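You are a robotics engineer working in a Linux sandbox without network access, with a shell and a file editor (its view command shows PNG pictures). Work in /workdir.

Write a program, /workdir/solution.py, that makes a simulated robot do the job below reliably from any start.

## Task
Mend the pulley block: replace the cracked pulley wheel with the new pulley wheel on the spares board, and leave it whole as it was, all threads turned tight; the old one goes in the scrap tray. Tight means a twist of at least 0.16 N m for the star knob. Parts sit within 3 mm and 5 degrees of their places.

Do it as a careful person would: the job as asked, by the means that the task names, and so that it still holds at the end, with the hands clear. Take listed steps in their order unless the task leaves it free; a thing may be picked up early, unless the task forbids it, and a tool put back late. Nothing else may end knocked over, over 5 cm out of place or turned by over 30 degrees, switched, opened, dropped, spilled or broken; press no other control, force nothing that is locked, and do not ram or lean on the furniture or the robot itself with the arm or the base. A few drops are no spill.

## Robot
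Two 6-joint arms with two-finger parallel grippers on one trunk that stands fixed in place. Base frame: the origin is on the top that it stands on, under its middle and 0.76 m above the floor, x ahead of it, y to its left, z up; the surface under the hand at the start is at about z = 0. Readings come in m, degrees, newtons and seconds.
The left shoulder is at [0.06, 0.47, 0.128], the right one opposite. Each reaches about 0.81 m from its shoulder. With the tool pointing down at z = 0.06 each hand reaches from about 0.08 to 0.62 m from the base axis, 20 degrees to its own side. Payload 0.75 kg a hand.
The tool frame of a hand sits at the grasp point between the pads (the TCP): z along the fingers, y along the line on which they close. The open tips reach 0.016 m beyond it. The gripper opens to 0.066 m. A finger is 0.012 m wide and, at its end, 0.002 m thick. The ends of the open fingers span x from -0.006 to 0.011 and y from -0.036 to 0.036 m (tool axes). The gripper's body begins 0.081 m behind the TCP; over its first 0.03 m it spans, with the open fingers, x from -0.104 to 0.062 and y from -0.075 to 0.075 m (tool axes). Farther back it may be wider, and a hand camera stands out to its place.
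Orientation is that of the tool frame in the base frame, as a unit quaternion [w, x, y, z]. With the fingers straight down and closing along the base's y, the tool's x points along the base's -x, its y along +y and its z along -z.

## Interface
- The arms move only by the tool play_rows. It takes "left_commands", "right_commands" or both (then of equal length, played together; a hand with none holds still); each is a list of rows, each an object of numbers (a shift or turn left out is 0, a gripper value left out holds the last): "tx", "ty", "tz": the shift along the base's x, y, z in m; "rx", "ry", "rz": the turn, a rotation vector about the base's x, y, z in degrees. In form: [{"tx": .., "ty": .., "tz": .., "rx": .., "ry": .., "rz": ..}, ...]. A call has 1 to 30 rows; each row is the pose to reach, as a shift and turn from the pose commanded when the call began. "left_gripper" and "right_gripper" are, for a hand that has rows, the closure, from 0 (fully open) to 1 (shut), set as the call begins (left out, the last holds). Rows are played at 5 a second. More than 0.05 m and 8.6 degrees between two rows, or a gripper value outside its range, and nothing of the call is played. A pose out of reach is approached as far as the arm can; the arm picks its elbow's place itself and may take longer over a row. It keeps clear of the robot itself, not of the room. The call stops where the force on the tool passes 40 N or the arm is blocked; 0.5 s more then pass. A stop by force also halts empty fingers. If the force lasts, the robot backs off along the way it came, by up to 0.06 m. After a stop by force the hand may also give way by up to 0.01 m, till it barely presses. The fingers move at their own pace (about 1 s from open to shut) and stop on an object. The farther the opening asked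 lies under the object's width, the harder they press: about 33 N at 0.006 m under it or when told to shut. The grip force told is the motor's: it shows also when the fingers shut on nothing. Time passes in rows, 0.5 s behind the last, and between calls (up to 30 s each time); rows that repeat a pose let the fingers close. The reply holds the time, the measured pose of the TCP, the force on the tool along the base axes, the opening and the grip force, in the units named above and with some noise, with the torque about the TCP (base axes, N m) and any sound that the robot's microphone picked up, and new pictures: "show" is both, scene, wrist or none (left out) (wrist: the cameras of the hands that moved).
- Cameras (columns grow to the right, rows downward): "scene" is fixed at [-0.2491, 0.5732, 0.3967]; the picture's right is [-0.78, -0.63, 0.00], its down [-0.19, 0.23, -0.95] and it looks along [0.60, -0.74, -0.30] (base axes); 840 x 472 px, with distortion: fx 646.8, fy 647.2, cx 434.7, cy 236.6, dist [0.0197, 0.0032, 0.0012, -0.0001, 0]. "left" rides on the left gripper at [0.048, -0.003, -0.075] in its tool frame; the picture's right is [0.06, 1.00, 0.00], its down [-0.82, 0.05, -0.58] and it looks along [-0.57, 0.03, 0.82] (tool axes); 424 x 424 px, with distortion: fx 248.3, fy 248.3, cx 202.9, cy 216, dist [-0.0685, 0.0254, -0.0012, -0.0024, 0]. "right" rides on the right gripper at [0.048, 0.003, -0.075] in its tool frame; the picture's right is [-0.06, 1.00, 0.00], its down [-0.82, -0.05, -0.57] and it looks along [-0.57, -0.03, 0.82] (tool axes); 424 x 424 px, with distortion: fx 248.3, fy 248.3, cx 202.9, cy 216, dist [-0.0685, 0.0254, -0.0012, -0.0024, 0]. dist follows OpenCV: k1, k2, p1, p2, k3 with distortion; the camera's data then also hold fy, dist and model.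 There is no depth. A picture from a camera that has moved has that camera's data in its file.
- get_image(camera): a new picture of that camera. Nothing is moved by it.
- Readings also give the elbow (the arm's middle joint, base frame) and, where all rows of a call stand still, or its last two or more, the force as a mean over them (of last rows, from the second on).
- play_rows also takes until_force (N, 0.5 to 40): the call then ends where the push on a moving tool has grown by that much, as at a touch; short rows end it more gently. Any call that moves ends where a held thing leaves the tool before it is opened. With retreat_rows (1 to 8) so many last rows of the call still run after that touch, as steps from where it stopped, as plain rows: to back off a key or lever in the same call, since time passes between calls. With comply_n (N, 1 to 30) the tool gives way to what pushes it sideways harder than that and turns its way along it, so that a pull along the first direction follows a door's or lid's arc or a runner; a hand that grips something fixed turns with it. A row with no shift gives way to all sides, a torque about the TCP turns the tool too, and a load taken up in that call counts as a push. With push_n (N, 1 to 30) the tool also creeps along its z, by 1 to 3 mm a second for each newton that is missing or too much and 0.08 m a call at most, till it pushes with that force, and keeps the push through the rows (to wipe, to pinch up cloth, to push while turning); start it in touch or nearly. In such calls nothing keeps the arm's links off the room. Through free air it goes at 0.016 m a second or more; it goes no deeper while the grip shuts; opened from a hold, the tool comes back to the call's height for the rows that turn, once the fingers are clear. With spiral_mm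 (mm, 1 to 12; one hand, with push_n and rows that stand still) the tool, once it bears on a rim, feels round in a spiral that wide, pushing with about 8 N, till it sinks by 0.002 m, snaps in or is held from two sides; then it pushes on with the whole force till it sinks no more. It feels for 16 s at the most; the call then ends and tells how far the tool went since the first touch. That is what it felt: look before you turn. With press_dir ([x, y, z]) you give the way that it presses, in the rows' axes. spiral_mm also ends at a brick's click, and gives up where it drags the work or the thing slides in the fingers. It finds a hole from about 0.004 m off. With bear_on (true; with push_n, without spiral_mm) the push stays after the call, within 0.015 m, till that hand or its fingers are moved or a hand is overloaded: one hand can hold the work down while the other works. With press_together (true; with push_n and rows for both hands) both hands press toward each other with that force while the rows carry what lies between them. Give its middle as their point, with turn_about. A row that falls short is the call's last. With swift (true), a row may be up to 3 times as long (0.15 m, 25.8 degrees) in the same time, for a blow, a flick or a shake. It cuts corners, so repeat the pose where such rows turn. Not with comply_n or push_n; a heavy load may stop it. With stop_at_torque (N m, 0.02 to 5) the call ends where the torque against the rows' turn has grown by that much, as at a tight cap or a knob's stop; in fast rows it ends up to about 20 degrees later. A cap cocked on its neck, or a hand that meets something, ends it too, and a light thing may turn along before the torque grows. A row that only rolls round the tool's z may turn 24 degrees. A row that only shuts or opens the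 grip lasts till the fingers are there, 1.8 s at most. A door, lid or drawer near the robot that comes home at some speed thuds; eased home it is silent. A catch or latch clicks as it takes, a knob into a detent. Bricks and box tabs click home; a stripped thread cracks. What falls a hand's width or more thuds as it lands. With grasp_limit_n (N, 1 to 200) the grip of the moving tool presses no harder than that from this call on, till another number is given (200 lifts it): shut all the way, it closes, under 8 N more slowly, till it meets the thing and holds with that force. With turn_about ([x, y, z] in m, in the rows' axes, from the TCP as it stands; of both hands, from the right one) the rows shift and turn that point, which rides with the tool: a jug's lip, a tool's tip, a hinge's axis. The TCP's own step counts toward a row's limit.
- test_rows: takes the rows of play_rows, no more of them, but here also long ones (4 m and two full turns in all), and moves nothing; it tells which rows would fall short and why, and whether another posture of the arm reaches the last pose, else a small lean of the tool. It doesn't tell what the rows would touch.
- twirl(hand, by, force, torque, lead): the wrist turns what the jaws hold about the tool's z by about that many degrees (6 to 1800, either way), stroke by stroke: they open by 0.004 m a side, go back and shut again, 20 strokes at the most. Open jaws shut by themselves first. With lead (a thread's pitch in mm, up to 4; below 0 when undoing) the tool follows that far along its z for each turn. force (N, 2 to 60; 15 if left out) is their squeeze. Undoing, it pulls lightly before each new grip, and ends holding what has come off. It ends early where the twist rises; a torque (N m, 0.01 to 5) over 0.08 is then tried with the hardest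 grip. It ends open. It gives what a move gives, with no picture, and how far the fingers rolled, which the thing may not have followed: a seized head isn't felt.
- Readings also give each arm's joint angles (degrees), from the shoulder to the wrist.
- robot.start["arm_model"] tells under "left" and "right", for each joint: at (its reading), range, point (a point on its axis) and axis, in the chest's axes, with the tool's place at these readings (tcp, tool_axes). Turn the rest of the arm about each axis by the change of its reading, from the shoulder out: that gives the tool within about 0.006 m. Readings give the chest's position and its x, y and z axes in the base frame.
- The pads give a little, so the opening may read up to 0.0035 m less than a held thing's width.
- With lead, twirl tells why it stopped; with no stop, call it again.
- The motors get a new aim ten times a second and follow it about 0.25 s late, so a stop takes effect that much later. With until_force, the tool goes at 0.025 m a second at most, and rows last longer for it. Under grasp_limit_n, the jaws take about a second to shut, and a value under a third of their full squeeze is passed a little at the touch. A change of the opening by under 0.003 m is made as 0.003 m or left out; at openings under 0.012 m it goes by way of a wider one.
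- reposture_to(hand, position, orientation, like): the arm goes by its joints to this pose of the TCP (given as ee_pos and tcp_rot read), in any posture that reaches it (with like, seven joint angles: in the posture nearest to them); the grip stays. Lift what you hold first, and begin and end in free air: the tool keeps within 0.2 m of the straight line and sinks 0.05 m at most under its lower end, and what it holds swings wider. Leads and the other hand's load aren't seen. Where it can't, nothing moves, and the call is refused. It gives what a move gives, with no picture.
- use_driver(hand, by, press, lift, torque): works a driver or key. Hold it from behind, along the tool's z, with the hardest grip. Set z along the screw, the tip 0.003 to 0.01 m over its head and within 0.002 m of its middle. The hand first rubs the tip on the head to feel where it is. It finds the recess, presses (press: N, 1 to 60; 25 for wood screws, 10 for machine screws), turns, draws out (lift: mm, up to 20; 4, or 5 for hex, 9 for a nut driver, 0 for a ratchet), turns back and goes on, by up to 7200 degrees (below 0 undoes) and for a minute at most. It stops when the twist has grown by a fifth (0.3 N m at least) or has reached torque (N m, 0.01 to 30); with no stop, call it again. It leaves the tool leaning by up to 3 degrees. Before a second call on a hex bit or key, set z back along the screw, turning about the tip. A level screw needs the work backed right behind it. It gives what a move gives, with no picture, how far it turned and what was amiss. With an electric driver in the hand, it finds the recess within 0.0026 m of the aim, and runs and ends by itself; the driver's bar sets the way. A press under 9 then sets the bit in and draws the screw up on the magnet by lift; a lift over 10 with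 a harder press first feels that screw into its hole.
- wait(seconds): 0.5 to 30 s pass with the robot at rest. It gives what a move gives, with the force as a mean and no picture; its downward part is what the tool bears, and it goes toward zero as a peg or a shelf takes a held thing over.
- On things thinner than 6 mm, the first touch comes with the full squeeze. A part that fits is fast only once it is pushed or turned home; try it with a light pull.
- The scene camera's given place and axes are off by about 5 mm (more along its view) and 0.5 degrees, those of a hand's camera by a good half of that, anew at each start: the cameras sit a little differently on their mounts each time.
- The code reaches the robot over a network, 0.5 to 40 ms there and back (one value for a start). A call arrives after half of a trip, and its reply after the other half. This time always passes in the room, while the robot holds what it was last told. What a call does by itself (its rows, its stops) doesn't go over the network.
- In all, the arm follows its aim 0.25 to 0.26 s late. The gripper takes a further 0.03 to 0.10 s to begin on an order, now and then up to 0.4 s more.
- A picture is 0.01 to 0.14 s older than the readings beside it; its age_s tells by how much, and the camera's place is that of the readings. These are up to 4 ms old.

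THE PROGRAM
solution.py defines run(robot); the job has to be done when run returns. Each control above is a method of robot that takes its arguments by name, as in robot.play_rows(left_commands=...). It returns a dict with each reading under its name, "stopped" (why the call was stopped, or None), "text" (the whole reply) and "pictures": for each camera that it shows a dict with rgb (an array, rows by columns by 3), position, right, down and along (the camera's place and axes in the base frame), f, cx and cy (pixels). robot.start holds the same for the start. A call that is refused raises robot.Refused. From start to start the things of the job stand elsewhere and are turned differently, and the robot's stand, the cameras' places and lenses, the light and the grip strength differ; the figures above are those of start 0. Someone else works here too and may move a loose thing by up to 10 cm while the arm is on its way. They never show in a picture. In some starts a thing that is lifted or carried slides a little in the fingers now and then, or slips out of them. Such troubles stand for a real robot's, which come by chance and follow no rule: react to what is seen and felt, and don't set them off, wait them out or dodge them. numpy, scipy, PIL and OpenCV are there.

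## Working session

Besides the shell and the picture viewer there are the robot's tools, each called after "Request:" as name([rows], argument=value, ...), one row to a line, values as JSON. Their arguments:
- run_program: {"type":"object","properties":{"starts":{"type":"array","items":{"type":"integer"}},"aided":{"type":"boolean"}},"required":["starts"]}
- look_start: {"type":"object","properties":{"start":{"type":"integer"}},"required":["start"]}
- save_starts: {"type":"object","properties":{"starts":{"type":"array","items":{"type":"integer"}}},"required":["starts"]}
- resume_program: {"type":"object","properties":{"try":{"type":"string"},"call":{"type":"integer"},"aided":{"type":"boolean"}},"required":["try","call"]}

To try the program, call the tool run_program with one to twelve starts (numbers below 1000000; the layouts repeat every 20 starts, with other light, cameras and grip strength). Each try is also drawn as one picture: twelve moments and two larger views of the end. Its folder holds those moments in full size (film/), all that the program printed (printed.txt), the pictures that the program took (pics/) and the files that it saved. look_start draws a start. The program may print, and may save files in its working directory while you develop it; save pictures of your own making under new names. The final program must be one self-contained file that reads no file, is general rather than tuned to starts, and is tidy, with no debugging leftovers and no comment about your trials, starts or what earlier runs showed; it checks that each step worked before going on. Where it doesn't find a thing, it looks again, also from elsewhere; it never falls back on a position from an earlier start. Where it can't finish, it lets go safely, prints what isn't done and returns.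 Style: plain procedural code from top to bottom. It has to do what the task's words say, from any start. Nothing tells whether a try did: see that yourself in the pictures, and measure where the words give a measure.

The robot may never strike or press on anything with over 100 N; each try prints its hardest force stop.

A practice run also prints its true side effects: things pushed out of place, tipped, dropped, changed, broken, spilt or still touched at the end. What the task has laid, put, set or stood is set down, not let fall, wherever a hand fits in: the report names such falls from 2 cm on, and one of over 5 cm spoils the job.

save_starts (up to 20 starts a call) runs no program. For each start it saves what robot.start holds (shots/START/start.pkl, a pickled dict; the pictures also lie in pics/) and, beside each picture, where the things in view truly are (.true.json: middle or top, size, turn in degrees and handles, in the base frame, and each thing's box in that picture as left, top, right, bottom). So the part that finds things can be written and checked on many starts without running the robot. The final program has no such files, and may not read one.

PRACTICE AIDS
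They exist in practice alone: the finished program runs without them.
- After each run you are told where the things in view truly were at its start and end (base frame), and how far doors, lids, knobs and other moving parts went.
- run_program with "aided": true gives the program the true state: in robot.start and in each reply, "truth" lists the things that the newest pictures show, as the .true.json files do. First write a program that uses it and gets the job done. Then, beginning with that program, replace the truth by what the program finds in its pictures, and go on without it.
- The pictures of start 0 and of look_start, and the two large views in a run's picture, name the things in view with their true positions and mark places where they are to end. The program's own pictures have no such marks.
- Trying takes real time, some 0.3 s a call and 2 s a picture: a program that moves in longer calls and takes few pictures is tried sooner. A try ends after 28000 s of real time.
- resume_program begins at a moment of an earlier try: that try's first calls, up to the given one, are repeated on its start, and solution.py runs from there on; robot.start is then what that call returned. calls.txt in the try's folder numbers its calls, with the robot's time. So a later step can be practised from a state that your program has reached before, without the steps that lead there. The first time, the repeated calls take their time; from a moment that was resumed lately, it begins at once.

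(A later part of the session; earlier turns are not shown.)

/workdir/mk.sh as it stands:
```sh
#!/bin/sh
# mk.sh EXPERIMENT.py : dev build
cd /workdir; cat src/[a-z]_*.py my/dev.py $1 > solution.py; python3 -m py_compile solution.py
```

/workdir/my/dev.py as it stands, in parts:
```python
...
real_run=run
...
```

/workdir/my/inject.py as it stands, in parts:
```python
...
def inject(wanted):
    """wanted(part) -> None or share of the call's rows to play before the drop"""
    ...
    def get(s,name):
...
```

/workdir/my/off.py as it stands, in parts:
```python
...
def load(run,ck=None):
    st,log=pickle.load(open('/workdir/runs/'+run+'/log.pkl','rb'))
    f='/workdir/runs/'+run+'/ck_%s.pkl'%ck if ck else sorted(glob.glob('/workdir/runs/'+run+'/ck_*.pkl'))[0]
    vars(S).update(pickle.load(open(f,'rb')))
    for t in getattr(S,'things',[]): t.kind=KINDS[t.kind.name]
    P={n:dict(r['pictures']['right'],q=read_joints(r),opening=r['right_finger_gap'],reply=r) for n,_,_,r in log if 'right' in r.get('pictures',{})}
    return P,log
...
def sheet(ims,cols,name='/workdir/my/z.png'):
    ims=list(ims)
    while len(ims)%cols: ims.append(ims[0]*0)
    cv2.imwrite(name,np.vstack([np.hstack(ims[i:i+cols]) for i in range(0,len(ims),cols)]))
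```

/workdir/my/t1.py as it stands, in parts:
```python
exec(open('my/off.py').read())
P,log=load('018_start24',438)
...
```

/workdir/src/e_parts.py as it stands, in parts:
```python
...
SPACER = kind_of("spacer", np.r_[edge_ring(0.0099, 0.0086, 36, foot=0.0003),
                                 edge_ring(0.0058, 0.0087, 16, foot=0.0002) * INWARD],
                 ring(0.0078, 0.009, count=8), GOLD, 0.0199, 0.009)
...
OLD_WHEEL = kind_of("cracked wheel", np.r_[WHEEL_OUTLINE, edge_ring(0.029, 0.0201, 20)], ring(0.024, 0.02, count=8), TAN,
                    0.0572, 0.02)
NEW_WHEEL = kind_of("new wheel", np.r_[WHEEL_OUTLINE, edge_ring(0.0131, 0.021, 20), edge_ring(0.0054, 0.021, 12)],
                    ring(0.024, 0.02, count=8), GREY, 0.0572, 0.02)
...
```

```bash
cd /workdir && cat > my/e24.py <<'F'

def experiment(robot):
    RNG.seed(str(robot.start['left_ee_pos']));seen={}
    def wanted(part):
        key=(id(part),STEP[0])
        if part.kind in (OLD_WHEEL,NEW_WHEEL,SPACER):
            seen[key]=seen.get(key,0)+1
            return seen[key]<=(1 if part.kind is SPACER else 3)
    inject(wanted)
    whole=plan
    globals().update(plan=lambda *a:whole(*a)[:9]+whole(*a)[-1:])
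    real_run(robot)
STEP=[0]
_insist=insist
def insist(*a):
    STEP[0]+=1;return _insist(*a)
F
./mk.sh "my/inject.py my/e24.py"; cat my/drops.py
```

```text
import sys,pickle,re,glob,numpy as np
np.set_printoptions(precision=0,suppress=True,linewidth=200)
TRUE={'star knob':'star knob','washer':'nylon washer','spacer':'brass spacer','cover plate':'cover plate','cracked wheel':'cracked pulley wheel','new wheel':'pulley wheel'}
for d in sorted(glob.glob('runs/%s_start*'%sys.argv[1])):
    st,log=pickle.load(open(d+'/log.pkl','rb'));L=[l for l in open(d+'/printed.txt') if l.strip()]
    print('==',d,L[-2][:70].strip())
    for i,l in enumerate(L):
        m=re.match(r' *(\d+) > find_dropped\((.*)\)',l)
        if not m: continue
        n=int(m.group(1));name=m.group(2);inj=L[i-1].startswith('INJ')
        nxt=next((int(x.split()[0]) for x in L[i+1:] if re.match(r'\d+ > (take_off|put_on|throw_out|screw_on)',x)),len(log))
        p=np.array(log[n-1][3]['right_ee_pos']);best=None
        for k in range(n,min(nxt+1,len(log)+1)):
            t=log[k-1][3].get('truth',[]);b=[x for x in t if x['name']=='pulley bracket']
            if b: B=b[0]
            t=[x for x in t if x['name']==TRUE[name] and (best is None or np.linalg.norm(np.subtract(x['centre'],best['centre']))<.03)]
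            if t: best=min(t,key=lambda x:np.linalg.norm(np.subtract(x['centre'],p)[:2]))
        a=np.radians(B['yaw']+180);R=np.array([[np.cos(a),np.sin(a),0],[-np.sin(a),np.cos(a),0],[0,0,1]]);f=lambda c:R@(np.subtract(c,B['centre'])*[1,1,0])*1000+[0,0,c[2]*1000]
        print(' ',n,'inj' if inj else 'REAL',name,'hand',f(p),'->',best and f(best['centre']),'tilt',best and best['tilt'],'search calls',nxt-n)
```

Request:
run_program(starts=[1,4,6,9,12,17], aided=true)

```text
start 1: the program ran to its end; ended at 746 s after 362 calls; force stops 0; side effects: none; picture: runs/022_start1/film.png
truly, at the start (base frame, m): pulley bracket middle [0.23, -0.156, 0.038], turned -111.0 degrees; pulley wheel middle [0.248, -0.109, 0.031], turned -111.0 degrees; nylon washer middle [0.248, -0.109, 0.062], turned -111.0 degrees; pulley wheel middle [0.268, -0.457, 0.019], turned -143.0 degrees; nylon washer middle [0.212, -0.202, 0.062], turned -111.0 degrees; cover plate middle [0.23, -0.156, 0.054], turned -111.0 degrees; star knob middle [0.248, -0.109, 0.079], turned -111.0 degrees; star knob middle [0.212, -0.202, 0.079], turned -111.0 degrees; cracked pulley wheel middle [0.212, -0.202, 0.031], turned -111.0 degrees; scrap top [0.265, 0.069, 0.004], turned -100.0 degrees; table box left latch middle [0.337, -0.577, 0.119], turned to 148.0 degrees (shut 0.0, open 150.0); spares board middle [0.309, -0.442, 0.011], turned -89.0 degrees; pulley block leaflet middle [0.501, -0.301, 0.133], turned -92.0 degrees; sports vest middle [0.52, 0.607, 0.037], its own corners (two of the hem, then the upper outer ends) [[0.314, 0.647, 0.002], [0.743, 0.584, 0.009], [0.613, 0.615, 0.041], [0.388, 0.648, 0.04]], the middle of its top edge [0.496, 0.621, 0.072],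 30% lying open; shorts middle [0.539, 0.509, 0.01], its own corners (two of the hem, then the upper outer ends) [[0.277, 0.606, 0.002], [0.327, 0.375, 0.002], [0.792, 0.438, 0.014], [0.737, 0.636, 0.002]], the middle of its top edge [0.772, 0.52, 0.006], 49% lying open; tee shirt middle [0.536, 0.31, 0.022], its own corners (two of the hem, then the upper outer ends) [[0.791, 0.196, 0.003], [0.79, 0.359, 0.009], [0.446, 0.405, 0.035], [0.435, 0.203, 0.046]], the middle of its top edge [0.315, 0.314, 0.008], 34% lying open
truly, at the end (base frame, m): pulley bracket middle [0.227, -0.159, 0.038], turned -111.0 degrees; brass spacer middle [0.245, -0.112, 0.046], turned -109.0 degrees; pulley wheel middle [0.245, -0.112, 0.031], turned -109.0 degrees; brass spacer middle [0.21, -0.205, 0.017], turned -111.0 degrees; brass spacer middle [0.1, -0.246, 0.005], turned -111.0 degrees; pulley wheel middle [0.268, -0.457, 0.019], turned -143.0 degrees; nylon washer middle [0.266, -0.303, 0.004], turned -111.0 degrees; cover plate middle [0.135, -0.134, 0.004], turned -111.0 degrees; star knob middle [0.321, -0.184, 0.013], turned -21.0 degrees; star knob middle [0.295, -0.248, 0.013], turned -21.0 degrees; cracked pulley wheel middle [0.237, -0.072, 0.041], turned -130.0 degrees; scrap top [0.265, 0.069, 0.004], turned -100.0 degrees; pulley block leaflet middle [0.501, -0.301, 0.133], turned -92.0 degrees; sports vest middle [0.52, 0.607, 0.037], its own corners (two of the hem, then the upper outer ends) [[0.314, 0.647, 0.002], [0.743, 0.584, 0.009], [0.613, 0.615, 0.041], [0.388, 0.648, 0.04]], the middle of its top edge [0.496, 0.621, 0.072], 30% lying open; shorts middle [0.539, 0.509, 0.01], its own corners (two of the hem, then the upper outer ends) [[0.277, 0.606,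 0.002], [0.327, 0.375, 0.002], [0.792, 0.438, 0.014], [0.737, 0.636, 0.002]], the middle of its top edge [0.772, 0.52, 0.006], 49% lying open; spares board middle [0.309, -0.442, 0.011], turned -89.0 degrees
truly, parts that move: table box left latch turns from 0 (shut) to 150 (open) degrees: 148 at the start, 148 to 148 on the way, 148 at the end
                                                                                                                                                                                                                                                                                                                                                                                                                                                                                                                                                                                                                                                                                                                                                                                                                                                                                                                                                                                                                                                                                                                                                                                                                                                                                                                                                                                                                                                                                                                                                                                                                                                                                                                                                                                                                                                                                                                                                                                                                                                                                                                               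                                                                                                                                                                                                                                                                           
done Stopped: the cracked wheel was not found. Not done: throw out the cracked wheel, put on the new wheel, put on the spacer, throw out the cracked wheel.
calls 362 real 454 sim 746.1

start 4: the program ran to its end; ended at 713 s after 339 calls; force stops 0; side effects: none; picture: runs/022_start4/film.png
truly, at the start (base frame, m): pulley bracket middle [0.388, -0.184, 0.038], turned -103.0 degrees; pulley wheel middle [0.399, -0.135, 0.031], turned -103.0 degrees; nylon washer middle [0.399, -0.135, 0.062], turned -103.0 degrees; pulley wheel middle [0.375, -0.456, 0.019], turned 115.0 degrees; nylon washer middle [0.376, -0.233, 0.062], turned -103.0 degrees; cover plate middle [0.388, -0.184, 0.054], turned -103.0 degrees; star knob middle [0.399, -0.135, 0.079], turned -103.0 degrees; star knob middle [0.376, -0.233, 0.079], turned -103.0 degrees; cracked pulley wheel middle [0.376, -0.233, 0.031], turned -103.0 degrees; scrap top [0.275, 0.108, 0.004], turned -90.0 degrees; scrap tray middle [0.275, 0.108, 0.016], turned -90.0 degrees; table box left latch middle [0.337, -0.527, 0.119], turned to 148.0 degrees (shut 0.0, open 150.0); spares board middle [0.351, -0.415, 0.011], turned -99.0 degrees; pulley block leaflet middle [0.59, -0.085, 0.133], turned -85.0 degrees
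truly, at the end (base frame, m): pulley bracket middle [0.379, -0.186, 0.038], turned -102.0 degrees; brass spacer middle [0.389, -0.137, 0.046], turned -102.0 degrees; pulley wheel middle [0.389, -0.137, 0.031], turned -102.0 degrees; nylon washer middle [0.231, -0.1, 0.004], turned -102.0 degrees; brass spacer middle [0.225, -0.272, 0.017], turned -106.0 degrees; pulley wheel middle [0.375, -0.456, 0.019], turned 115.0 degrees; nylon washer middle [0.219, -0.22, 0.004], turned -108.0 degrees; cover plate middle [0.247, -0.227, 0.004], turned -112.0 degrees; star knob middle [0.231, -0.161, 0.013], turned -14.0 degrees; star knob middle [0.287, -0.076, 0.013], turned -13.0 degrees; cracked pulley wheel middle [0.368, -0.234, 0.031], turned -102.0 degrees; scrap top [0.275, 0.108, 0.004], turned -90.0 degrees; spares board middle [0.351, -0.415, 0.011], turned -99.0 degrees; table box left latch middle [0.337, -0.527, 0.119], turned to 148.0 degrees (shut 0.0, open 150.0); pulley block leaflet middle [0.59, -0.085, 0.133], turned -85.0 degrees; tee shirt middle [0.536, 0.36, 0.022], its own corners (two of the hem, then the upper outer ends) [[0.791, 0.246, 0.003], [0.791, 0.408, 0.009], [0.446, 0.455, 0.035], [0.435, 0.253, 0.046]], the middle of its top edge [0.315, 0.364, 0.008], 34% lying open
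truly, parts that move: table box left latch turns from 0 (shut) to 150 (open) degrees: 148 at the start, 148 to 148 on the way, 148 at the end
                                                                                                                                                                                                                                                                                                                                                                                                                                                                                                                                                                                                                                                                                                                                                                                                                                                                                                                                                                                                                                                                                                                                                                                                                                                                                                                                                                                                                                                                                                                                                                                                                                                                                                                                                                                                                                                                                                                                                                                                                                                                                                                                                                                                                                                                                                                                                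                                                          
done Stopped: the spacer was not found. Not done: take off the spacer, throw out the cracked wheel, put on the new wheel, put on the spacer, throw out the 
calls 339 real 423 sim 713.0

start 6: the program ran to its end; ended at 828 s after 401 calls; force stops 0; side effects: pb worn was dropped, not set down; picture: runs/022_start6/film.png
truly, at the start (base frame, m): pulley bracket middle [0.273, -0.113, 0.038], turned -94.0 degrees; pulley wheel middle [0.276, -0.063, 0.031], turned -94.0 degrees; nylon washer middle [0.276, -0.063, 0.062], turned -94.0 degrees; pulley wheel middle [0.202, -0.332, 0.018], turned 160.0 degrees; nylon washer middle [0.27, -0.163, 0.062], turned -94.0 degrees; cover plate middle [0.273, -0.113, 0.054], turned -94.0 degrees; star knob middle [0.276, -0.063, 0.079], turned -94.0 degrees; star knob middle [0.27, -0.163, 0.079], turned -94.0 degrees; cracked pulley wheel middle [0.27, -0.163, 0.031], turned -94.0 degrees; scrap top [0.196, 0.154, 0.004], turned -83.0 degrees; pulley block leaflet middle [0.508, -0.008, 0.133], turned -107.0 degrees; scrap tray middle [0.196, 0.154, 0.016], turned -83.0 degrees; spares board middle [0.268, -0.385, 0.011], turned -85.0 degrees; tee shirt middle [0.486, 0.36, 0.022], its own corners (two of the hem, then the upper outer ends) [[0.741, 0.246, 0.003], [0.741, 0.408, 0.009], [0.396, 0.455, 0.035], [0.385, 0.253, 0.046]], the middle of its top edge [0.265, 0.364, 0.008], 34% lying open
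truly, at the end (base frame, m): pulley bracket middle [0.27, -0.114, 0.038], turned -92.0 degrees; brass spacer middle [0.272, -0.064, 0.046], turned -93.0 degrees; pulley wheel middle [0.272, -0.064, 0.031], turned -93.0 degrees; nylon washer middle [0.123, -0.228, 0.004], turned -92.0 degrees; brass spacer middle [0.268, -0.164, 0.017], turned -92.0 degrees; brass spacer middle [0.075, -0.133, 0.005], turned -92.0 degrees; pulley wheel middle [0.202, -0.332, 0.018], turned 160.0 degrees; nylon washer middle [0.126, -0.087, 0.004], turned -92.0 degrees; cover plate middle [0.175, -0.074, 0.004], turned -92.0 degrees; star knob middle [0.12, -0.168, 0.013], turned -3.0 degrees; star knob middle [0.174, -0.205, 0.013], turned -3.0 degrees; cracked pulley wheel middle [0.228, 0.127, 0.014], turned -10.0 degrees; scrap top [0.197, 0.152, 0.004], turned -83.0 degrees; spares board middle [0.268, -0.385, 0.011], turned -85.0 degrees; tee shirt middle [0.486, 0.36, 0.022], its own corners (two of the hem, then the upper outer ends) [[0.741, 0.246, 0.003], [0.741, 0.408, 0.009], [0.396, 0.455, 0.035], [0.385, 0.253, 0.046]], the middle of its top edge [0.265, 0.364, 0.008], 34% lying open; pulley block leaflet middle [0.508, -0.008, 0.133], turned -107.0 degrees
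truly, parts that move: table box left latch turns from 0 (shut) to 150 (open) degrees: 148 at the start, 148 to 148 on the way, 148 at the end
                                                                                                                                                                                                                                                                                                                                                                                                                                                                                                                                                                                                                                                                                                                                                                                                                                                                                                                                                                                                                                                                                                                                                                                                                                                                                                                                                                                                                                                                                                                                                                                                                                                                                                                                                                                                                                                                                                                                                                                                                                                                                                                                                                                                                                                                                                                                                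                                                          
done Stopped: the way leads out of the arm's reach. Not done: throw out the cracked wheel, put on the new wheel, put on the spacer, throw out the cracked w
calls 401 real 497 sim 828.0

start 9: the program ran to its end; ended at 1009 s after 468 calls; force stops 14, the hardest at 47 N; side effects: none; picture: runs/022_start9/film.png
truly, at the start (base frame, m): pulley bracket middle [0.258, -0.071, 0.038], turned -37.0 degrees; brass spacer middle [0.218, -0.041, 0.046], turned -37.0 degrees; pulley wheel middle [0.218, -0.041, 0.031], turned -37.0 degrees; nylon washer middle [0.218, -0.041, 0.062], turned -37.0 degrees; brass spacer middle [0.298, -0.101, 0.046], turned -37.0 degrees; pulley wheel middle [0.334, -0.416, 0.019], turned -175.0 degrees; nylon washer middle [0.298, -0.101, 0.062], turned -37.0 degrees; cover plate middle [0.258, -0.071, 0.054], turned -37.0 degrees; star knob middle [0.218, -0.041, 0.079], turned -37.0 degrees; star knob middle [0.298, -0.101, 0.079], turned -37.0 degrees; cracked pulley wheel middle [0.298, -0.101, 0.031], turned -37.0 degrees; scrap top [0.322, 0.128, 0.004], turned -93.0 degrees; scrap tray middle [0.322, 0.128, 0.016], turned -93.0 degrees; pulley block leaflet middle [0.569, -0.009, 0.133], turned -98.0 degrees; spares board middle [0.296, -0.392, 0.011], turned -107.0 degrees; table box left latch middle [0.337, -0.527, 0.119], turned to 148.0 degrees (shut 0.0, open 150.0)
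truly, at the end (base frame, m): pulley bracket middle [0.256, -0.074, 0.038], turned -36.0 degrees; brass spacer middle [0.216, -0.045, 0.046], turned -36.0 degrees; pulley wheel middle [0.216, -0.045, 0.031], turned -36.0 degrees; nylon washer middle [0.239, -0.246, 0.004], turned -36.0 degrees; brass spacer middle [0.297, -0.104, 0.017], turned -109.0 degrees; brass spacer middle [0.186, -0.143, 0.005], turned -92.0 degrees; pulley wheel middle [0.334, -0.416, 0.019], turned -175.0 degrees; nylon washer middle [0.135, -0.167, 0.004], turned -36.0 degrees; cover plate middle [0.284, -0.212, 0.004], turned -36.0 degrees; star knob middle [0.189, -0.217, 0.013], turned 113.0 degrees; star knob middle [0.112, -0.105, 0.013], turned 114.0 degrees; cracked pulley wheel middle [0.067, -0.165, 0.01], turned -65.0 degrees; scrap top [0.322, 0.128, 0.004], turned -93.0 degrees; spares board middle [0.296, -0.392, 0.011], turned -107.0 degrees; table box left latch middle [0.337, -0.527, 0.119], turned to 148.0 degrees (shut 0.0, open 150.0); tee shirt middle [0.536, 0.36, 0.022], its own corners (two of the hem, then the upper outer ends) [[0.791, 0.246, 0.003], [0.791, 0.408, 0.009], [0.446, 0.455, 0.035], [0.435, 0.253, 0.046]], the middle of its top edge [0.315, 0.364, 0.008], 34% lying open
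truly, parts that move: table box left latch turns from 0 (shut) to 150 (open) degrees: 148 at the start, 148 to 148 on the way, 148 at the end
                                                                                                                                                                                                                                                                                                                                                                                                                                                                                                                                                                                                                                                                                                                                                                                                                                                                                                                                                                                                                                                                                                                                                                                                                                                                                                                                                                                                                                                                                                                                                                                                                                                                                                                                                                                                                                                                                                                                                                                                                                                                                                                                                                                                                                                                                                                                                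                                                              
done Stopped: the cracked wheel is stuck. Not done: throw out the cracked wheel, put on the new wheel, put on the spacer, throw out the cracked wheel.
calls 468 real 595 sim 1008.9

start 12: the program ran to its end; ended at 664 s after 328 calls; force stops 0; side effects: none; picture: runs/022_start12/film.png
truly, at the start (base frame, m): pulley bracket middle [0.214, -0.17, 0.038], turned -61.0 degrees; pulley wheel middle [0.189, -0.126, 0.031], turned -61.0 degrees; nylon washer middle [0.189, -0.126, 0.062], turned -61.0 degrees; pulley wheel middle [0.233, -0.457, 0.019], turned -66.0 degrees; nylon washer middle [0.238, -0.214, 0.062], turned -61.0 degrees; cover plate middle [0.214, -0.17, 0.054], turned -61.0 degrees; star knob middle [0.189, -0.126, 0.079], turned -61.0 degrees; star knob middle [0.238, -0.214, 0.079], turned -61.0 degrees; cracked pulley wheel middle [0.238, -0.214, 0.031], turned -61.0 degrees; scrap top [0.207, 0.116, 0.004], turned -118.0 degrees; table box left latch middle [0.287, -0.577, 0.119], turned to 148.0 degrees (shut 0.0, open 150.0); shorts middle [0.489, 0.509, 0.01], its own corners (two of the hem, then the upper outer ends) [[0.227, 0.606, 0.002], [0.277, 0.375, 0.002], [0.742, 0.438, 0.014], [0.687, 0.636, 0.002]], the middle of its top edge [0.722, 0.519, 0.006], 49% lying open; sports vest middle [0.47, 0.607, 0.037], its own corners (two of the hem, then the upper outer ends) [[0.264, 0.647, 0.002], [0.693, 0.584, 0.009], [0.564, 0.615, 0.041], [0.338, 0.648, 0.04]], the middle of its top edge [0.446, 0.621, 0.072], 30% lying open; spares board middle [0.259, -0.486, 0.011], turned -101.0 degrees; tee shirt middle [0.486, 0.31, 0.022], its own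 corners (two of the hem, then the upper outer ends) [[0.741, 0.196, 0.003], [0.741, 0.358, 0.009], [0.396, 0.405, 0.035], [0.385, 0.203, 0.046]], the middle of its top edge [0.265, 0.314, 0.008], 34% lying open; storage box middle [0.29, -0.75, 0.08], turned -89.0 degrees
truly, at the end (base frame, m): pulley bracket middle [0.208, -0.175, 0.038], turned -61.0 degrees; brass spacer middle [0.183, -0.132, 0.046], turned -61.0 degrees; pulley wheel middle [0.183, -0.132, 0.031], turned -61.0 degrees; nylon washer middle [0.065, -0.208, 0.004], turned -61.0 degrees; brass spacer middle [0.232, -0.22, 0.046], turned -61.0 degrees; pulley wheel middle [0.233, -0.457, 0.019], turned -66.0 degrees; nylon washer middle [0.061, -0.144, 0.004], turned -61.0 degrees; cover plate middle [0.149, -0.267, 0.004], turned -61.0 degrees; star knob middle [0.234, -0.034, 0.013], turned 87.0 degrees; star knob middle [0.272, -0.089, 0.013], turned 89.0 degrees; cracked pulley wheel middle [0.232, -0.219, 0.031], turned -61.0 degrees; scrap top [0.207, 0.116, 0.004], turned -118.0 degrees; shorts middle [0.489, 0.509, 0.01], its own corners (two of the hem, then the upper outer ends) [[0.227, 0.606, 0.002], [0.277, 0.375, 0.002], [0.742, 0.438, 0.014], [0.687, 0.636, 0.002]], the middle of its top edge [0.722, 0.519, 0.006], 49% lying open; sports vest middle [0.47, 0.607, 0.037], its own corners (two of the hem, then the upper outer ends) [[0.264, 0.647, 0.002], [0.693, 0.584, 0.009], [0.564, 0.615, 0.041], [0.338, 0.648, 0.04]], the middle of its top edge [0.446, 0.621, 0.072], 30% lying open; pulley block leaflet middle [0.461, -0.066, 0.133], turned -96.0 degrees; tee shirt middle [0.486, 0.31, 0.022], its own corners (two of the hem, then the upper outer ends) [[0.741, 0.196, 0.003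], [0.741, 0.358, 0.009], [0.396, 0.405, 0.035], [0.385, 0.203, 0.046]], the middle of its top edge [0.265, 0.314, 0.008], 34% lying open
truly, parts that move: table box left latch turns from 0 (shut) to 150 (open) degrees: 148 at the start, 148 to 148 on the way, 148 at the end
                                                                                                                                                                                                                                                                                                                                                                                                                                                                                                                                                                                                                                                                                                                                                                                                                                                                                                                                                                                                                                                                                                                                                                                                                                                                                                                                                                                                                                                                                                                                                                                                                                                                                                                                                                                                                                                                                                                                                                                                                                                                                                                                                                                                      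                                                                                                                                                                                                    
done Stopped: the spacer could not be gripped. Not done: take off the spacer, throw out the cracked wheel, put on the new wheel, put on the spacer, throw o
calls 328 real 411 sim 663.6

start 17: the program ran to its end; ended at 687 s after 327 calls; force stops 0; side effects: none; picture: runs/022_start17/film.png
truly, at the start (base frame, m): pulley bracket middle [0.328, -0.144, 0.038], turned -88.0 degrees; pulley wheel middle [0.326, -0.094, 0.031], turned -88.0 degrees; nylon washer middle [0.326, -0.094, 0.062], turned -88.0 degrees; pulley wheel middle [0.275, -0.431, 0.019], turned 159.0 degrees; nylon washer middle [0.33, -0.194, 0.062], turned -88.0 degrees; cover plate middle [0.328, -0.144, 0.054], turned -88.0 degrees; star knob middle [0.326, -0.094, 0.079], turned -88.0 degrees; star knob middle [0.33, -0.194, 0.079], turned -88.0 degrees; cracked pulley wheel middle [0.33, -0.194, 0.031], turned -88.0 degrees; scrap top [0.232, 0.089, 0.004], turned -73.0 degrees; scrap tray middle [0.232, 0.089, 0.016], turned -73.0 degrees; spares board middle [0.283, -0.379, 0.011], turned -106.0 degrees; pulley block leaflet middle [0.543, -0.173, 0.133], turned -99.0 degrees; table box left latch middle [0.287, -0.527, 0.119], turned to 148.0 degrees (shut 0.0, open 150.0); tee shirt middle [0.486, 0.36, 0.022], its own corners (two of the hem, then the upper outer ends) [[0.741, 0.246, 0.003], [0.741, 0.408, 0.009], [0.396, 0.455, 0.035], [0.385, 0.253, 0.046]], the middle of its top edge [0.265, 0.364, 0.008], 34% lying open
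truly, at the end (base frame, m): pulley bracket middle [0.322, -0.146, 0.038], turned -87.0 degrees; brass spacer middle [0.319, -0.096, 0.046], turned -87.0 degrees; pulley wheel middle [0.319, -0.096, 0.031], turned -87.0 degrees; nylon washer middle [0.153, -0.055, 0.004], turned -87.0 degrees; brass spacer middle [0.27, -0.202, 0.01], turned -86.0 degrees; pulley wheel middle [0.275, -0.431, 0.019], turned 159.0 degrees; nylon washer middle [0.172, -0.101, 0.004], turned -87.0 degrees; cover plate middle [0.221, -0.112, 0.004], turned -86.0 degrees; star knob middle [0.17, -0.161, 0.013], turned 2.0 degrees; star knob middle [0.199, -0.24, 0.013], turned 63.0 degrees; cracked pulley wheel middle [0.324, -0.196, 0.031], turned -87.0 degrees; scrap top [0.232, 0.089, 0.004], turned -73.0 degrees; spares board middle [0.283, -0.379, 0.011], turned -106.0 degrees; pulley block leaflet middle [0.543, -0.173, 0.133], turned -99.0 degrees; table box left latch middle [0.287, -0.527, 0.119], turned to 148.0 degrees (shut 0.0, open 150.0); tee shirt middle [0.486, 0.36, 0.022], its own corners (two of the hem, then the upper outer ends) [[0.741, 0.246, 0.003], [0.741, 0.408, 0.009], [0.396, 0.455, 0.035], [0.385, 0.253, 0.046]], the middle of its top edge [0.265, 0.364, 0.008], 34% lying open
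truly, parts that move: table box left latch turns from 0 (shut) to 150 (open) degrees: 148 at the start, 148 to 148 on the way, 148 at the end; table box carry handle turns from 0 (shut) to 92 (open) degrees: -0 at the start, -0 to -0 on the way, -0 at the end
                                                                                                                                                                                                                                                                                                                                                                                                                                                                                                                                                                                                                                                                                                                                                                                                                                                                                                                                                                                                                                                                                                                                                                                                                                                                                                                                                                                                                                                                                                                                                                                                                                                                                                                                                                                                                                                                                                                                                                                                                                                                                                                                                                                                                          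                                                                                                                                                                                
done Stopped: the spacer was not found. Not done: take off the spacer, throw out the cracked wheel, put on the new wheel, put on the spacer, throw out the 
calls 327 real 413 sim 686.7
```

```bash
cd /workdir; python3 my/drops.py 022 | cut -c1-150; cat > my/t2.py <<'F'
exec(open('my/off.py').read())
ims=[]
for run,name,off in (('022_start1','cracked pulley wheel',5),('022_start4','brass spacer',5),('022_start6','cracked pulley wheel',7),('022_start9','cracked pulley wheel',7),('022_start12','brass spacer',5),('022_start17','brass spacer',5)):
    import re
    n=[int(m) for m in re.findall(r'(\d+) > find_dropped',open('runs/%s/printed.txt'%run).read())][-1]
    P,log=load(run,n);k=min(P,key=lambda k:abs(k-n-off))
    im=P[k]['rgb'][...,::-1].copy();cv2.putText(im,'%s %d'%(run,k),(4,16),0,.5,(0,255,255),1);ims.append(im)
sheet(ims,3)
F
python3 my/t2.py
```

```text
== runs/022_start1 done Stopped: the cracked wheel was not found. Not done: throw out the
  277 inj spacer hand [-49.  15. 126.] -> [-50.  -1.  46.] tilt 0 search calls 7
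  322 inj cracked wheel hand [145.  43. 120.] -> [85. 22. 41.] tilt 52 search calls 40
== runs/022_start12 done Stopped: the spacer could not be gripped. Not done: take off the
  270 inj spacer hand [-66.  -4. 118.] -> [-51.   1.  46.] tilt 0 search calls 7
== runs/022_start17 done Stopped: the spacer was not found. Not done: take off the spacer,
  284 inj spacer hand [-55.  80. 124.] -> [-53.  55.  10.] tilt 90 search calls 43
== runs/022_start4 done Stopped: the spacer was not found. Not done: take off the spacer,
  277 inj spacer hand [-105.  137.  128.] -> [-98. 107.  13.] tilt 0 search calls 7
== runs/022_start6 done Stopped: the way leads out of the arm's reach. Not done: throw ou
  290 inj spacer hand [-26. 186. 102.] -> [-10. 195.   5.] tilt 0 search calls 7
  335 inj cracked wheel hand [ -7.  12. 122.] -> [-1. 24. 22.] tilt 180 search calls 7
  384 inj cracked wheel hand [245.  84. 119.] -> [239.  50.  14.] tilt 0 search calls 7
== runs/022_start9 done Stopped: the cracked wheel is stuck. Not done: throw out the crac
  278 inj spacer hand [  6.  73. 122.] -> [-23.  37.  17.] tilt 0 search calls 7
  397 inj cracked wheel hand [  32. -137.  119.] -> [  29. -108.   10.] tilt 0 search calls 7
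  424 inj cracked wheel hand [  29. -108.  118.] -> [  25. -102.   10.] tilt 0 search calls 7
```

View /workdir/my/z.png

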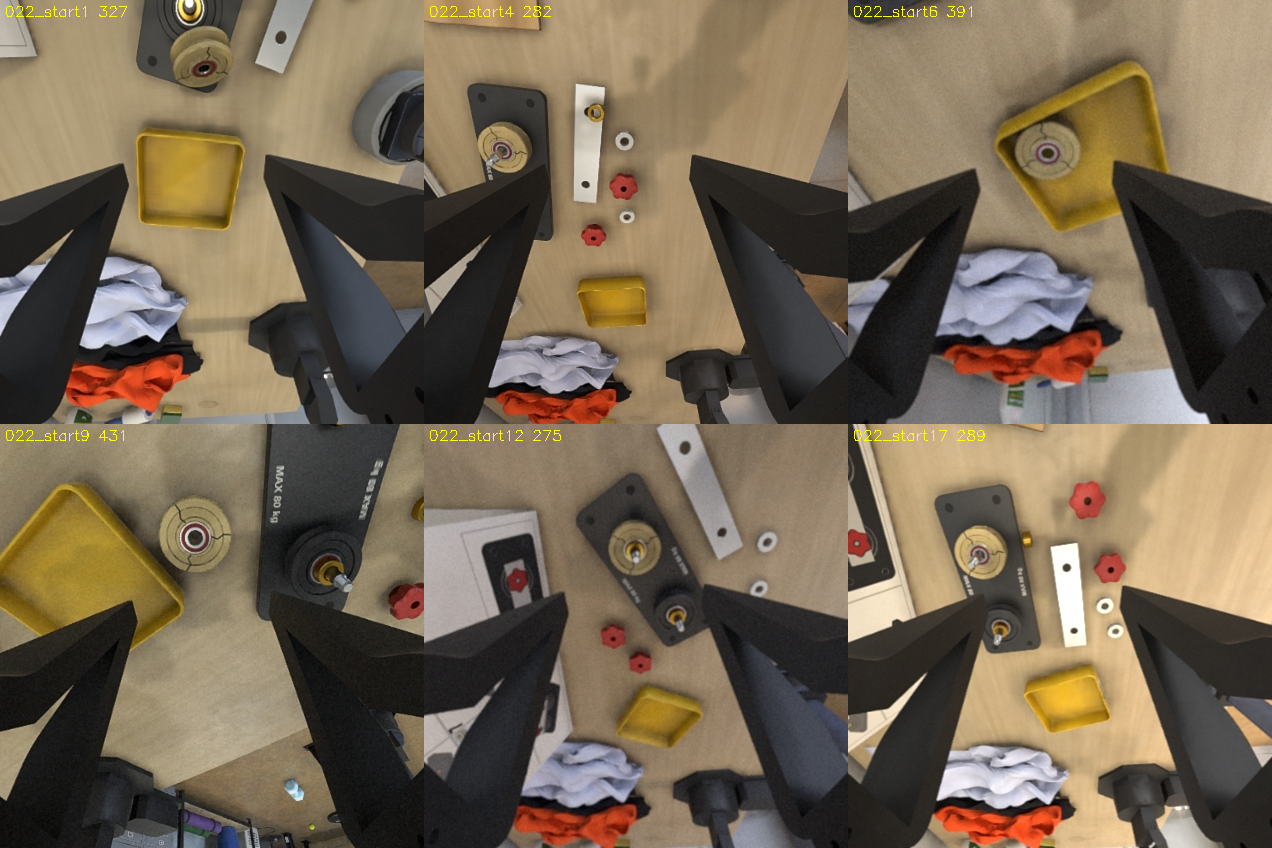

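```bash
cd /workdir && for r in 014 015 016 017 018 021; do python3 my/drops.py $r 2>/dev/null | awk '/^==/{h=$2} /REAL/{print h,$0}' | cut -c1-150; done | grep -v 021_ ; grep -B1 '> find_dropped' runs/021_*/printed.txt | grep -v -E 'INJECTED|find_dropped|^--' | head; grep -l -i 'slipp' runs/*/printed.txt; grep -v '^ *$' runs/022_start9/printed.txt | awk '$1>=424' | grep -v -E 'creep|grip\(|settle' | head -30 | cut -c1-170
```

```text
runs/014_start0   389 REAL cover plate hand [  6.  18. 135.] -> [ 1. 55. 11.] tilt 27 search calls 8
runs/015_start15   502 REAL cover plate hand [  9. 104. 118.] -> [ 1. 98.  4.] tilt 0 search calls 6
runs/017_start16   300 REAL cracked wheel hand [-46.  -4.  89.] -> [-49.   1.  31.] tilt 0 search calls 26
runs/017_start8   248 REAL cover plate hand [ 6. 10. 86.] -> [ 0.  0. 54.] tilt 0 search calls 6
INJECTED 278 spacer <[  6.4  74.5 123.7] y-180 t179.6> [([0.215, -0.045, 0.046], -36.0, 0), ([0.252, -0.119, 0.017], -35.0, 0)]
INJECTED 397 cracked wheel <[  32.4 -136.6  122.4] y123 t160.3> [([0.296, 0.031, 0.01], -140.0, 0)]
INJECTED 424 cracked wheel <[  29.7 -107.1  121.4] y101 t160.5> [([0.296, 0.023, 0.01], -145.0, 0)]
424 > find_dropped(cracked wheel)
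 427 release() -> None 75.0 75.2
 427 > search(cracked wheel, [0.29 0.03 0.1 ], [0.   0.01 0.02 0.04 0.05 0.06 0.07])
  429 find(cracked wheel, pic, <[294.3  33.2   0. ] y0 t0.0>, 0.2, 180, 0.0024, 0.4, [0.   0.01 0.02 0.04 0.05 0.06 0.07]) -> <[293.7  24.6  -0. ] y-0 t0.0> 65 0.68 true-
  431 find(cracked wheel, pic, <[293.7  24.6  -0. ] y-0 t0.0>, 0.02, 12) -> <[294.   24.8  -0.4] y0 t0.0> 78 0.81 true-est [ 2.  -1.8  0.4] yaw -145.0 tilt 0
431 > throw_out(cracked wheel, scrap tray)
 431 > locate(scrap tray)
  433 find(scrap tray, pic, <[319.4 129.4  -0.4] y-2 t0.7>, 0.02, 12) -> <[319.9 129.6  -0.5] y-2 t0.9> 85 0.99 true-est [ 2.1 -1.3  0.5] yaw -93.0 tilt 0
 433 > locate(cracked wheel)
  435 find(cracked wheel, pic, <[294.   24.8  -0.4] y0 t0.0>, 0.02, 12) -> <[294.3  25.3  -0.8] y0 t0.1> 84 0.88 true-est [ 1.7 -2.3  0.8] yaw -145.0 tilt 0
 435 > take(cracked wheel, 64.68, 20)
  435 > locate(cracked wheel)
   437 find(cracked wheel, pic, <[294.3  25.3  -0.8] y0 t0.1>, 0.02, 12) -> <[294.3  25.1  -1.1] y0 t0.1> 84 0.88 true-est [ 1.7 -2.1  1.1] yaw -145.0 tilt 0
  437 choose_grasp(cracked wheel, 64.68, 20) -> [..] 65 20
  437 > try_to_take(cracked wheel, 64.68, 20)
   441 find(cracked wheel, pic, <[294.3  25.1  -1.1] y0 t0.1>, 0.01) -> <[294.2  25.1  -0.5] y0 t0.2> 84 0.88 true-est [ 1.8 -2.1  0.5] yaw -145.0 tilt 0
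Stopped: the cracked wheel is stuck. Not done: throw out the cracked wheel, put on the new wheel, put on the spacer, throw out the cracked wheel.
452 > put_down_blindly(cracked wheel)
 452 free_spot(cracked wheel) -> <[  65. -160.    0.] y144 t0.0> 
467 release() -> None 75.0 75.2
done Stopped: the cracked wheel is stuck. Not done: throw out the cracked wheel, put on the new wheel, put on the spacer, throw out the cracked wheel.
calls 468 real 595 sim 1008.9
```

```bash
cd /workdir && grep -v '^ *$' runs/022_start9/printed.txt | awk '$1>=437 && $1<470' | cut -c1-190 | head -24; grep STOPPED runs/022_start9/printed.txt | cut -c1-100 | head -16; sed -n '405,425p' /dev/null; grep -v '^ *$' runs/022_start9/printed.txt | awk '$1>=410 && $1<424' | cut -c1-190 | head -12
```

```text
   437 find(cracked wheel, pic, <[294.3  25.3  -0.8] y0 t0.1>, 0.02, 12) -> <[294.3  25.1  -1.1] y0 t0.1> 84 0.88 true-est [ 1.7 -2.1  1.1] yaw -145.0 tilt 0
  437 choose_grasp(cracked wheel, 64.68, 20) -> [..] 65 20
  437 > try_to_take(cracked wheel, 64.68, 20)
   438 grip(0.0722) -> None hand [  25.8 -102.8  152.8] h0 z[0.1 0.2] q7 -79 gap 66.0 F[6.6, 13.7, 4.3] M[-0.29, 0.06, -0.04]
   440 creep(0.06, 0.002) -> -0.005587 hand [ 25.2 -97.9  65.6] h-79 z[  3.7 -19.9] q7 1 gap 66.0 F[-2.6, -6.3, -3.4] M[0.19, -0.17, 0.02]
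   441 find(cracked wheel, pic, <[294.3  25.1  -1.1] y0 t0.1>, 0.01) -> <[294.2  25.1  -0.5] y0 t0.2> 84 0.88 true-est [ 1.8 -2.1  0.5] yaw -145.0 tilt 0
   445 settle(<[293.8  24.2  44. ] y-115 t160.0>) -> None hand [  25.2 -100.7   43.6] h-80 z[  3.7 -19.4] q7 1 gap 66.0 F[1.4, 2.5, 3.7] M[-0.25, 0.21, 0.01]
   446 creep(0.02099, 0.002) -> 0.0003934 hand [  25.1 -100.    21.4] h-80 z[  3.8 -19.3] q7 1 gap 66.0 F[1.1, 1.9, 4.6] M[-0.22, 0.19, -0.08]
   447 grip(0) -> None hand [ 24.6 -99.5  21.3] h-80 z[  3.6 -19. ] q7 1 gap 55.0 F[-5.1, -11.7, 3.4] M[0.33, -0.1, 0.03]
   448 creep(0.03728) -> 0.01072 hand [ 25.6 -99.6  26.6] h-80 z[  3.5 -18.6] q7 1 gap 55.0 F[0.5, -0.6, -6.9] M[0.24, -0.09, -0.01]
   450 creep(0.03728) -> 0.00963 hand [ 25.8 -99.1  27.6] h-80 z[  3.4 -18.7] q7 1 gap 55.0 F[0.7, 0.8, -7.5] M[0.25, -0.06, -0.01]
   452 creep(0.03728) -> 0.00973 hand [  25.5 -100.    27.5] h-79 z[  3.4 -18.3] q7 1 gap 55.0 F[0.7, 0.7, -7.0] M[0.21, -0.07, -0.02]
452 > put_down_blindly(cracked wheel)
 452 free_spot(cracked wheel) -> <[  65. -160.    0.] y144 t0.0> 
 454 creep(0.1154, 0.003) -> 0.001238 hand [100.5 183.7 116.6] h0 z[-0.1  0.5] q7 -55 gap 55.0 F[-0.1, 0.2, 4.4] M[-0.25, -0.03, 0.02]
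 455 creep(0.1058, 0.003) -> 7.383e-05 hand [100.8 183.8 105.9] h0 z[-0.1  0.5] q7 -55 gap 55.0 F[0.8, 1.9, 4.1] M[-0.23, -0.01, 0.02]
 456 creep(0.09617, 0.003) -> 0.0005064 hand [101.6 184.1  96.7] h0 z[-0.2  0.7] q7 -55 gap 55.0 F[0.3, 0.8, 5.0] M[-0.29, 0.07, -0.05]
 457 creep(0.08656, 0.003) -> 0.0004348 hand [101.4 185.1  87. ] h1 z[-0.2  0.7] q7 -55 gap 55.0 F[0.8, 1.2, 4.0] M[-0.27, 0.06, -0.02]
 458 creep(0.07696, 0.003) -> 0.0008686 hand [101.4 185.4  77.8] h0 z[-0.2  0.7] q7 -55 gap 55.0 F[0.0, 1.9, 4.5] M[-0.26, 0.06, -0.05]
 459 creep(0.06735, 0.003) -> 0.001808 hand [101.8 185.   69.2] h1 z[-0.2  0.7] q7 -55 gap 55.0 F[1.4, 0.1, 5.1] M[-0.26, 0.06, -0.01]
 460 creep(0.05774, 0.003) -> 0.001246 hand [101.7 185.6  59. ] h1 z[-0.2  0.7] q7 -55 gap 55.0 F[-0.2, 1.3, 4.7] M[-0.26, 0.01, -0.02]
 461 creep(0.04813, 0.003) -> 0.001089 hand [101.6 185.2  49.2] h1 z[-0.2  0.7] q7 -55 gap 55.0 F[-0.8, 1.0, 3.7] M[-0.28, 0.08, -0.06]
 462 creep(0.03852, 0.003) -> 0.001834 hand [101.6 184.3  40.4] h1 z[-0.2  0.7] q7 -55 gap 55.0 F[-1.1, 1.3, 4.8] M[-0.24, 0.08, -0.05]
 463 creep(0.02891, 0.003) -> 0.001673 hand [101.3 185.   30.6] h0 z[-0.2  0.7] q7 -55 gap 55.0 F[0.8, 1.8, 4.4] M[-0.27, 0.06, -0.01]
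     307 STOPPED stopped in row 6 (right hand): the force on the tool passed its limit at 43 N (the 
     308 STOPPED stopped in row 8 (right hand): the force on the tool passed its limit at 46 N (the 
     309 STOPPED stopped in row 8 (right hand): the force on the tool passed its limit at 43 N (the 
     310 STOPPED stopped in row 8 (right hand): the force on the tool passed its limit at 41 N (the 
     311 STOPPED stopped in row 8 (right hand): the force on the tool passed its limit at 44 N (the 
     312 STOPPED stopped in row 12 (right hand): the force on the tool passed its limit at 45 N (the
     334 STOPPED stopped in row 5 (right hand): the force on the tool passed its limit at 41 N (the 
     335 STOPPED stopped in row 5 (right hand): the force on the tool passed its limit at 44 N (the 
     336 STOPPED stopped in row 6 (right hand): the force on the tool passed its limit at 45 N (the 
     337 STOPPED stopped in row 6 (right hand): the force on the tool passed its limit at 44 N (the 
     338 STOPPED stopped in row 7 (right hand): the force on the tool passed its limit at 44 N (the 
     339 STOPPED stopped in row 11 (right hand): the force on the tool passed its limit at 45 N (the
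     340 STOPPED stopped in row 7 (right hand): the force on the tool passed its limit at 46 N (the 
     353 STOPPED stopped in row 3 (right hand): the force on the tool passed its limit at 47 N (the 
   410 find(cracked wheel, pic, <[294.1  32.6  -0.8] y0 t0.0>, 0.02, 12) -> <[294.   33.1  -1.1] y0 t0.0> 80 0.83 true-est [ 2.  -2.1  1.1] yaw -140.0 tilt 0
  410 choose_grasp(cracked wheel, 65.03, 20) -> [..] 65 20
  410 > try_to_take(cracked wheel, 65.03, 20)
   411 grip(0.0722) -> None hand [  28.6 -107.4  145. ] h0 z[-0.3  0.6] q7 -78 gap 65.5 F[8.0, 16.4, 4.8] M[-0.26, -0.04, -0.05]
   413 creep(0.06, 0.002) -> 0.003043 hand [  30.6 -106.6   57. ] h-79 z[  3.8 -19. ] q7 1 gap 65.5 F[-1.0, -1.4, -5.4] M[0.23, -0.15, 0.03]
   414 find(cracked wheel, pic, <[294.   33.1  -1.1] y0 t0.0>, 0.01) -> <[294.2  32.6  -0.3] y-0 t0.2> 89 0.93 true-est [ 1.8 -1.5  0.3] yaw -140.0 tilt 0
   418 settle(<[293.8  31.7  44. ] y-115 t160.0>) -> None hand [  29.  -107.4   43. ] h-79 z[  3.6 -19.3] q7 1 gap 65.5 F[1.4, 2.7, 3.6] M[-0.23, 0.2, -0.01]
   419 creep(0.02099, 0.002) -> 0.0008292 hand [  29.8 -107.7   21.8] h-79 z[  3.5 -19.4] q7 1 gap 65.5 F[1.2, 2.8, 4.8] M[-0.22, 0.16, 0.0]
   420 grip(0) -> None hand [  29.4 -106.5   20.1] h-79 z[  3.4 -19. ] q7 1 gap 55.3 F[-0.8, -1.8, 6.7] M[-0.3, -0.08, -0.02]
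   421 creep(0.03611) -> 0.005625 hand [  29.7 -105.8   30.5] h-79 z[  3.5 -18.7] q7 1 gap 55.3 F[0.3, 0.2, -7.5] M[0.24, -0.06, -0.02]
 421 > scrap(cracked wheel, scrap tray)
```

```bash
cd /workdir && f(){ grep -v '^ *$' runs/$1/printed.txt | awk -v a=$2 -v b=$3 '$1>=a && $1<b' | grep -v -E 'creep|grip\(|settle|> locate' | sed 's/, \[0.   0.01.*0.07\]//' | head -$4 | cut -c1-175; echo; }; f 022_start6 391 402 8; f 022_start4 282 300 9; f 022_start12 273 290 7
```

```text
  391 find(cracked wheel, pic, <[223.5 127.3  11.8] y-0 t0.0>, 0.02, 12) -> <[225.6 127.9   7.5] y0 t3.6> 76 0.79 true-est [ 2.7 -1.4 -3.5] yaw -10.0 tilt 0
391 > throw_out(cracked wheel, scrap tray)
  393 find(scrap tray, pic, <[191.9 157.6   0.6] y8 t0.2>, 0.02, 12) -> <[193.1 155.3   0.7] y8 t0.2> 77 0.97 true-est [ 4.  -3.2 -0.7] yaw -83.0 tilt 0
  395 find(cracked wheel, pic, <[225.6 127.9   7.5] y0 t3.6>, 0.02, 12) -> <[225.4 128.3   7.3] y0 t3.6> 84 0.88 true-est [ 2.8 -1.9 -3.3] yaw -10.0 tilt 0
 395 > take(cracked wheel, 74.54, 20)
   397 find(cracked wheel, pic, <[225.4 128.3   7.3] y0 t3.6>, 0.02, 12) -> <[225.2 128.5   7.2] y0 t3.5> 81 0.84 true-est [ 3.1 -2.1 -3.1] yaw -10.0 tilt 0
  397 choose_grasp(cracked wheel, 74.54, 20) -> [..] 45 20
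  397 > drag_clear(cracked wheel)

  282 find(spacer, pic, <[ 213.5 -257.2    0. ] y0 t0.0>, 0.2, 180, 0.0024, 0.4) -> <[ 252.5 -252.6    0. ] y0 t0.0> 39 0.75 true-est [ 1.5 -7.4  8.5] yaw -103.0 tilt 0
  284 find(spacer, pic, <[ 252.5 -252.6    0. ] y0 t0.0>, 0.02, 12) -> <[ 250.9 -252.8    0.1] y0 t0.0> 40 0.77 true-est [ 3.1 -7.2  8.4] yaw -103.0 tilt 0
284 > take_off(spacer)
 284 > take(spacer)
   286 find(spacer, pic, <[ 250.9 -252.8    0.1] y0 t0.0>, 0.02, 12) -> <[ 251.2 -252.5    0.1] y0 t0.1> 36 0.69 true-est [ 2.8 -7.5  8.4] yaw -103.0 tilt 0
  286 choose_grasp(spacer, 78.74, 0) -> [..] 169 0
  286 > drag_clear(spacer)

 273 release() -> None 75.7 75.2
 273 > search(spacer, [ 0.24 -0.22  0.1 ])
  275 find(spacer, pic, <[ 235.7 -219.3    0. ] y0 t0.0>, 0.2, 180, 0.0024, 0.4) -> <[ 232.5 -214.2   60.1] y0 t0.0> 42 0.81 true-est [ -0.5  -5.8 -18.6] yaw -61.0 tilt 0
  277 find(spacer, pic, <[ 232.5 -214.2   60.1] y0 t0.0>, 0.02, 12) -> <[ 233.9 -213.5   60. ] y0 t0.0> 28 0.72 true-est [ -1.9  -6.5 -18.5] yaw -61.0 tilt 0
277 > take_off(spacer)
 277 > take(spacer)
   279 find(spacer, pic, <[ 233.9 -213.5   60. ] y0 t0.0>, 0.02, 12) -> <[ 234.5 -212.9   60. ] y0 t0.0> 30 0.77 true-est [ -2.5  -7.1 -18.5] yaw -61.0 tilt 0
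```

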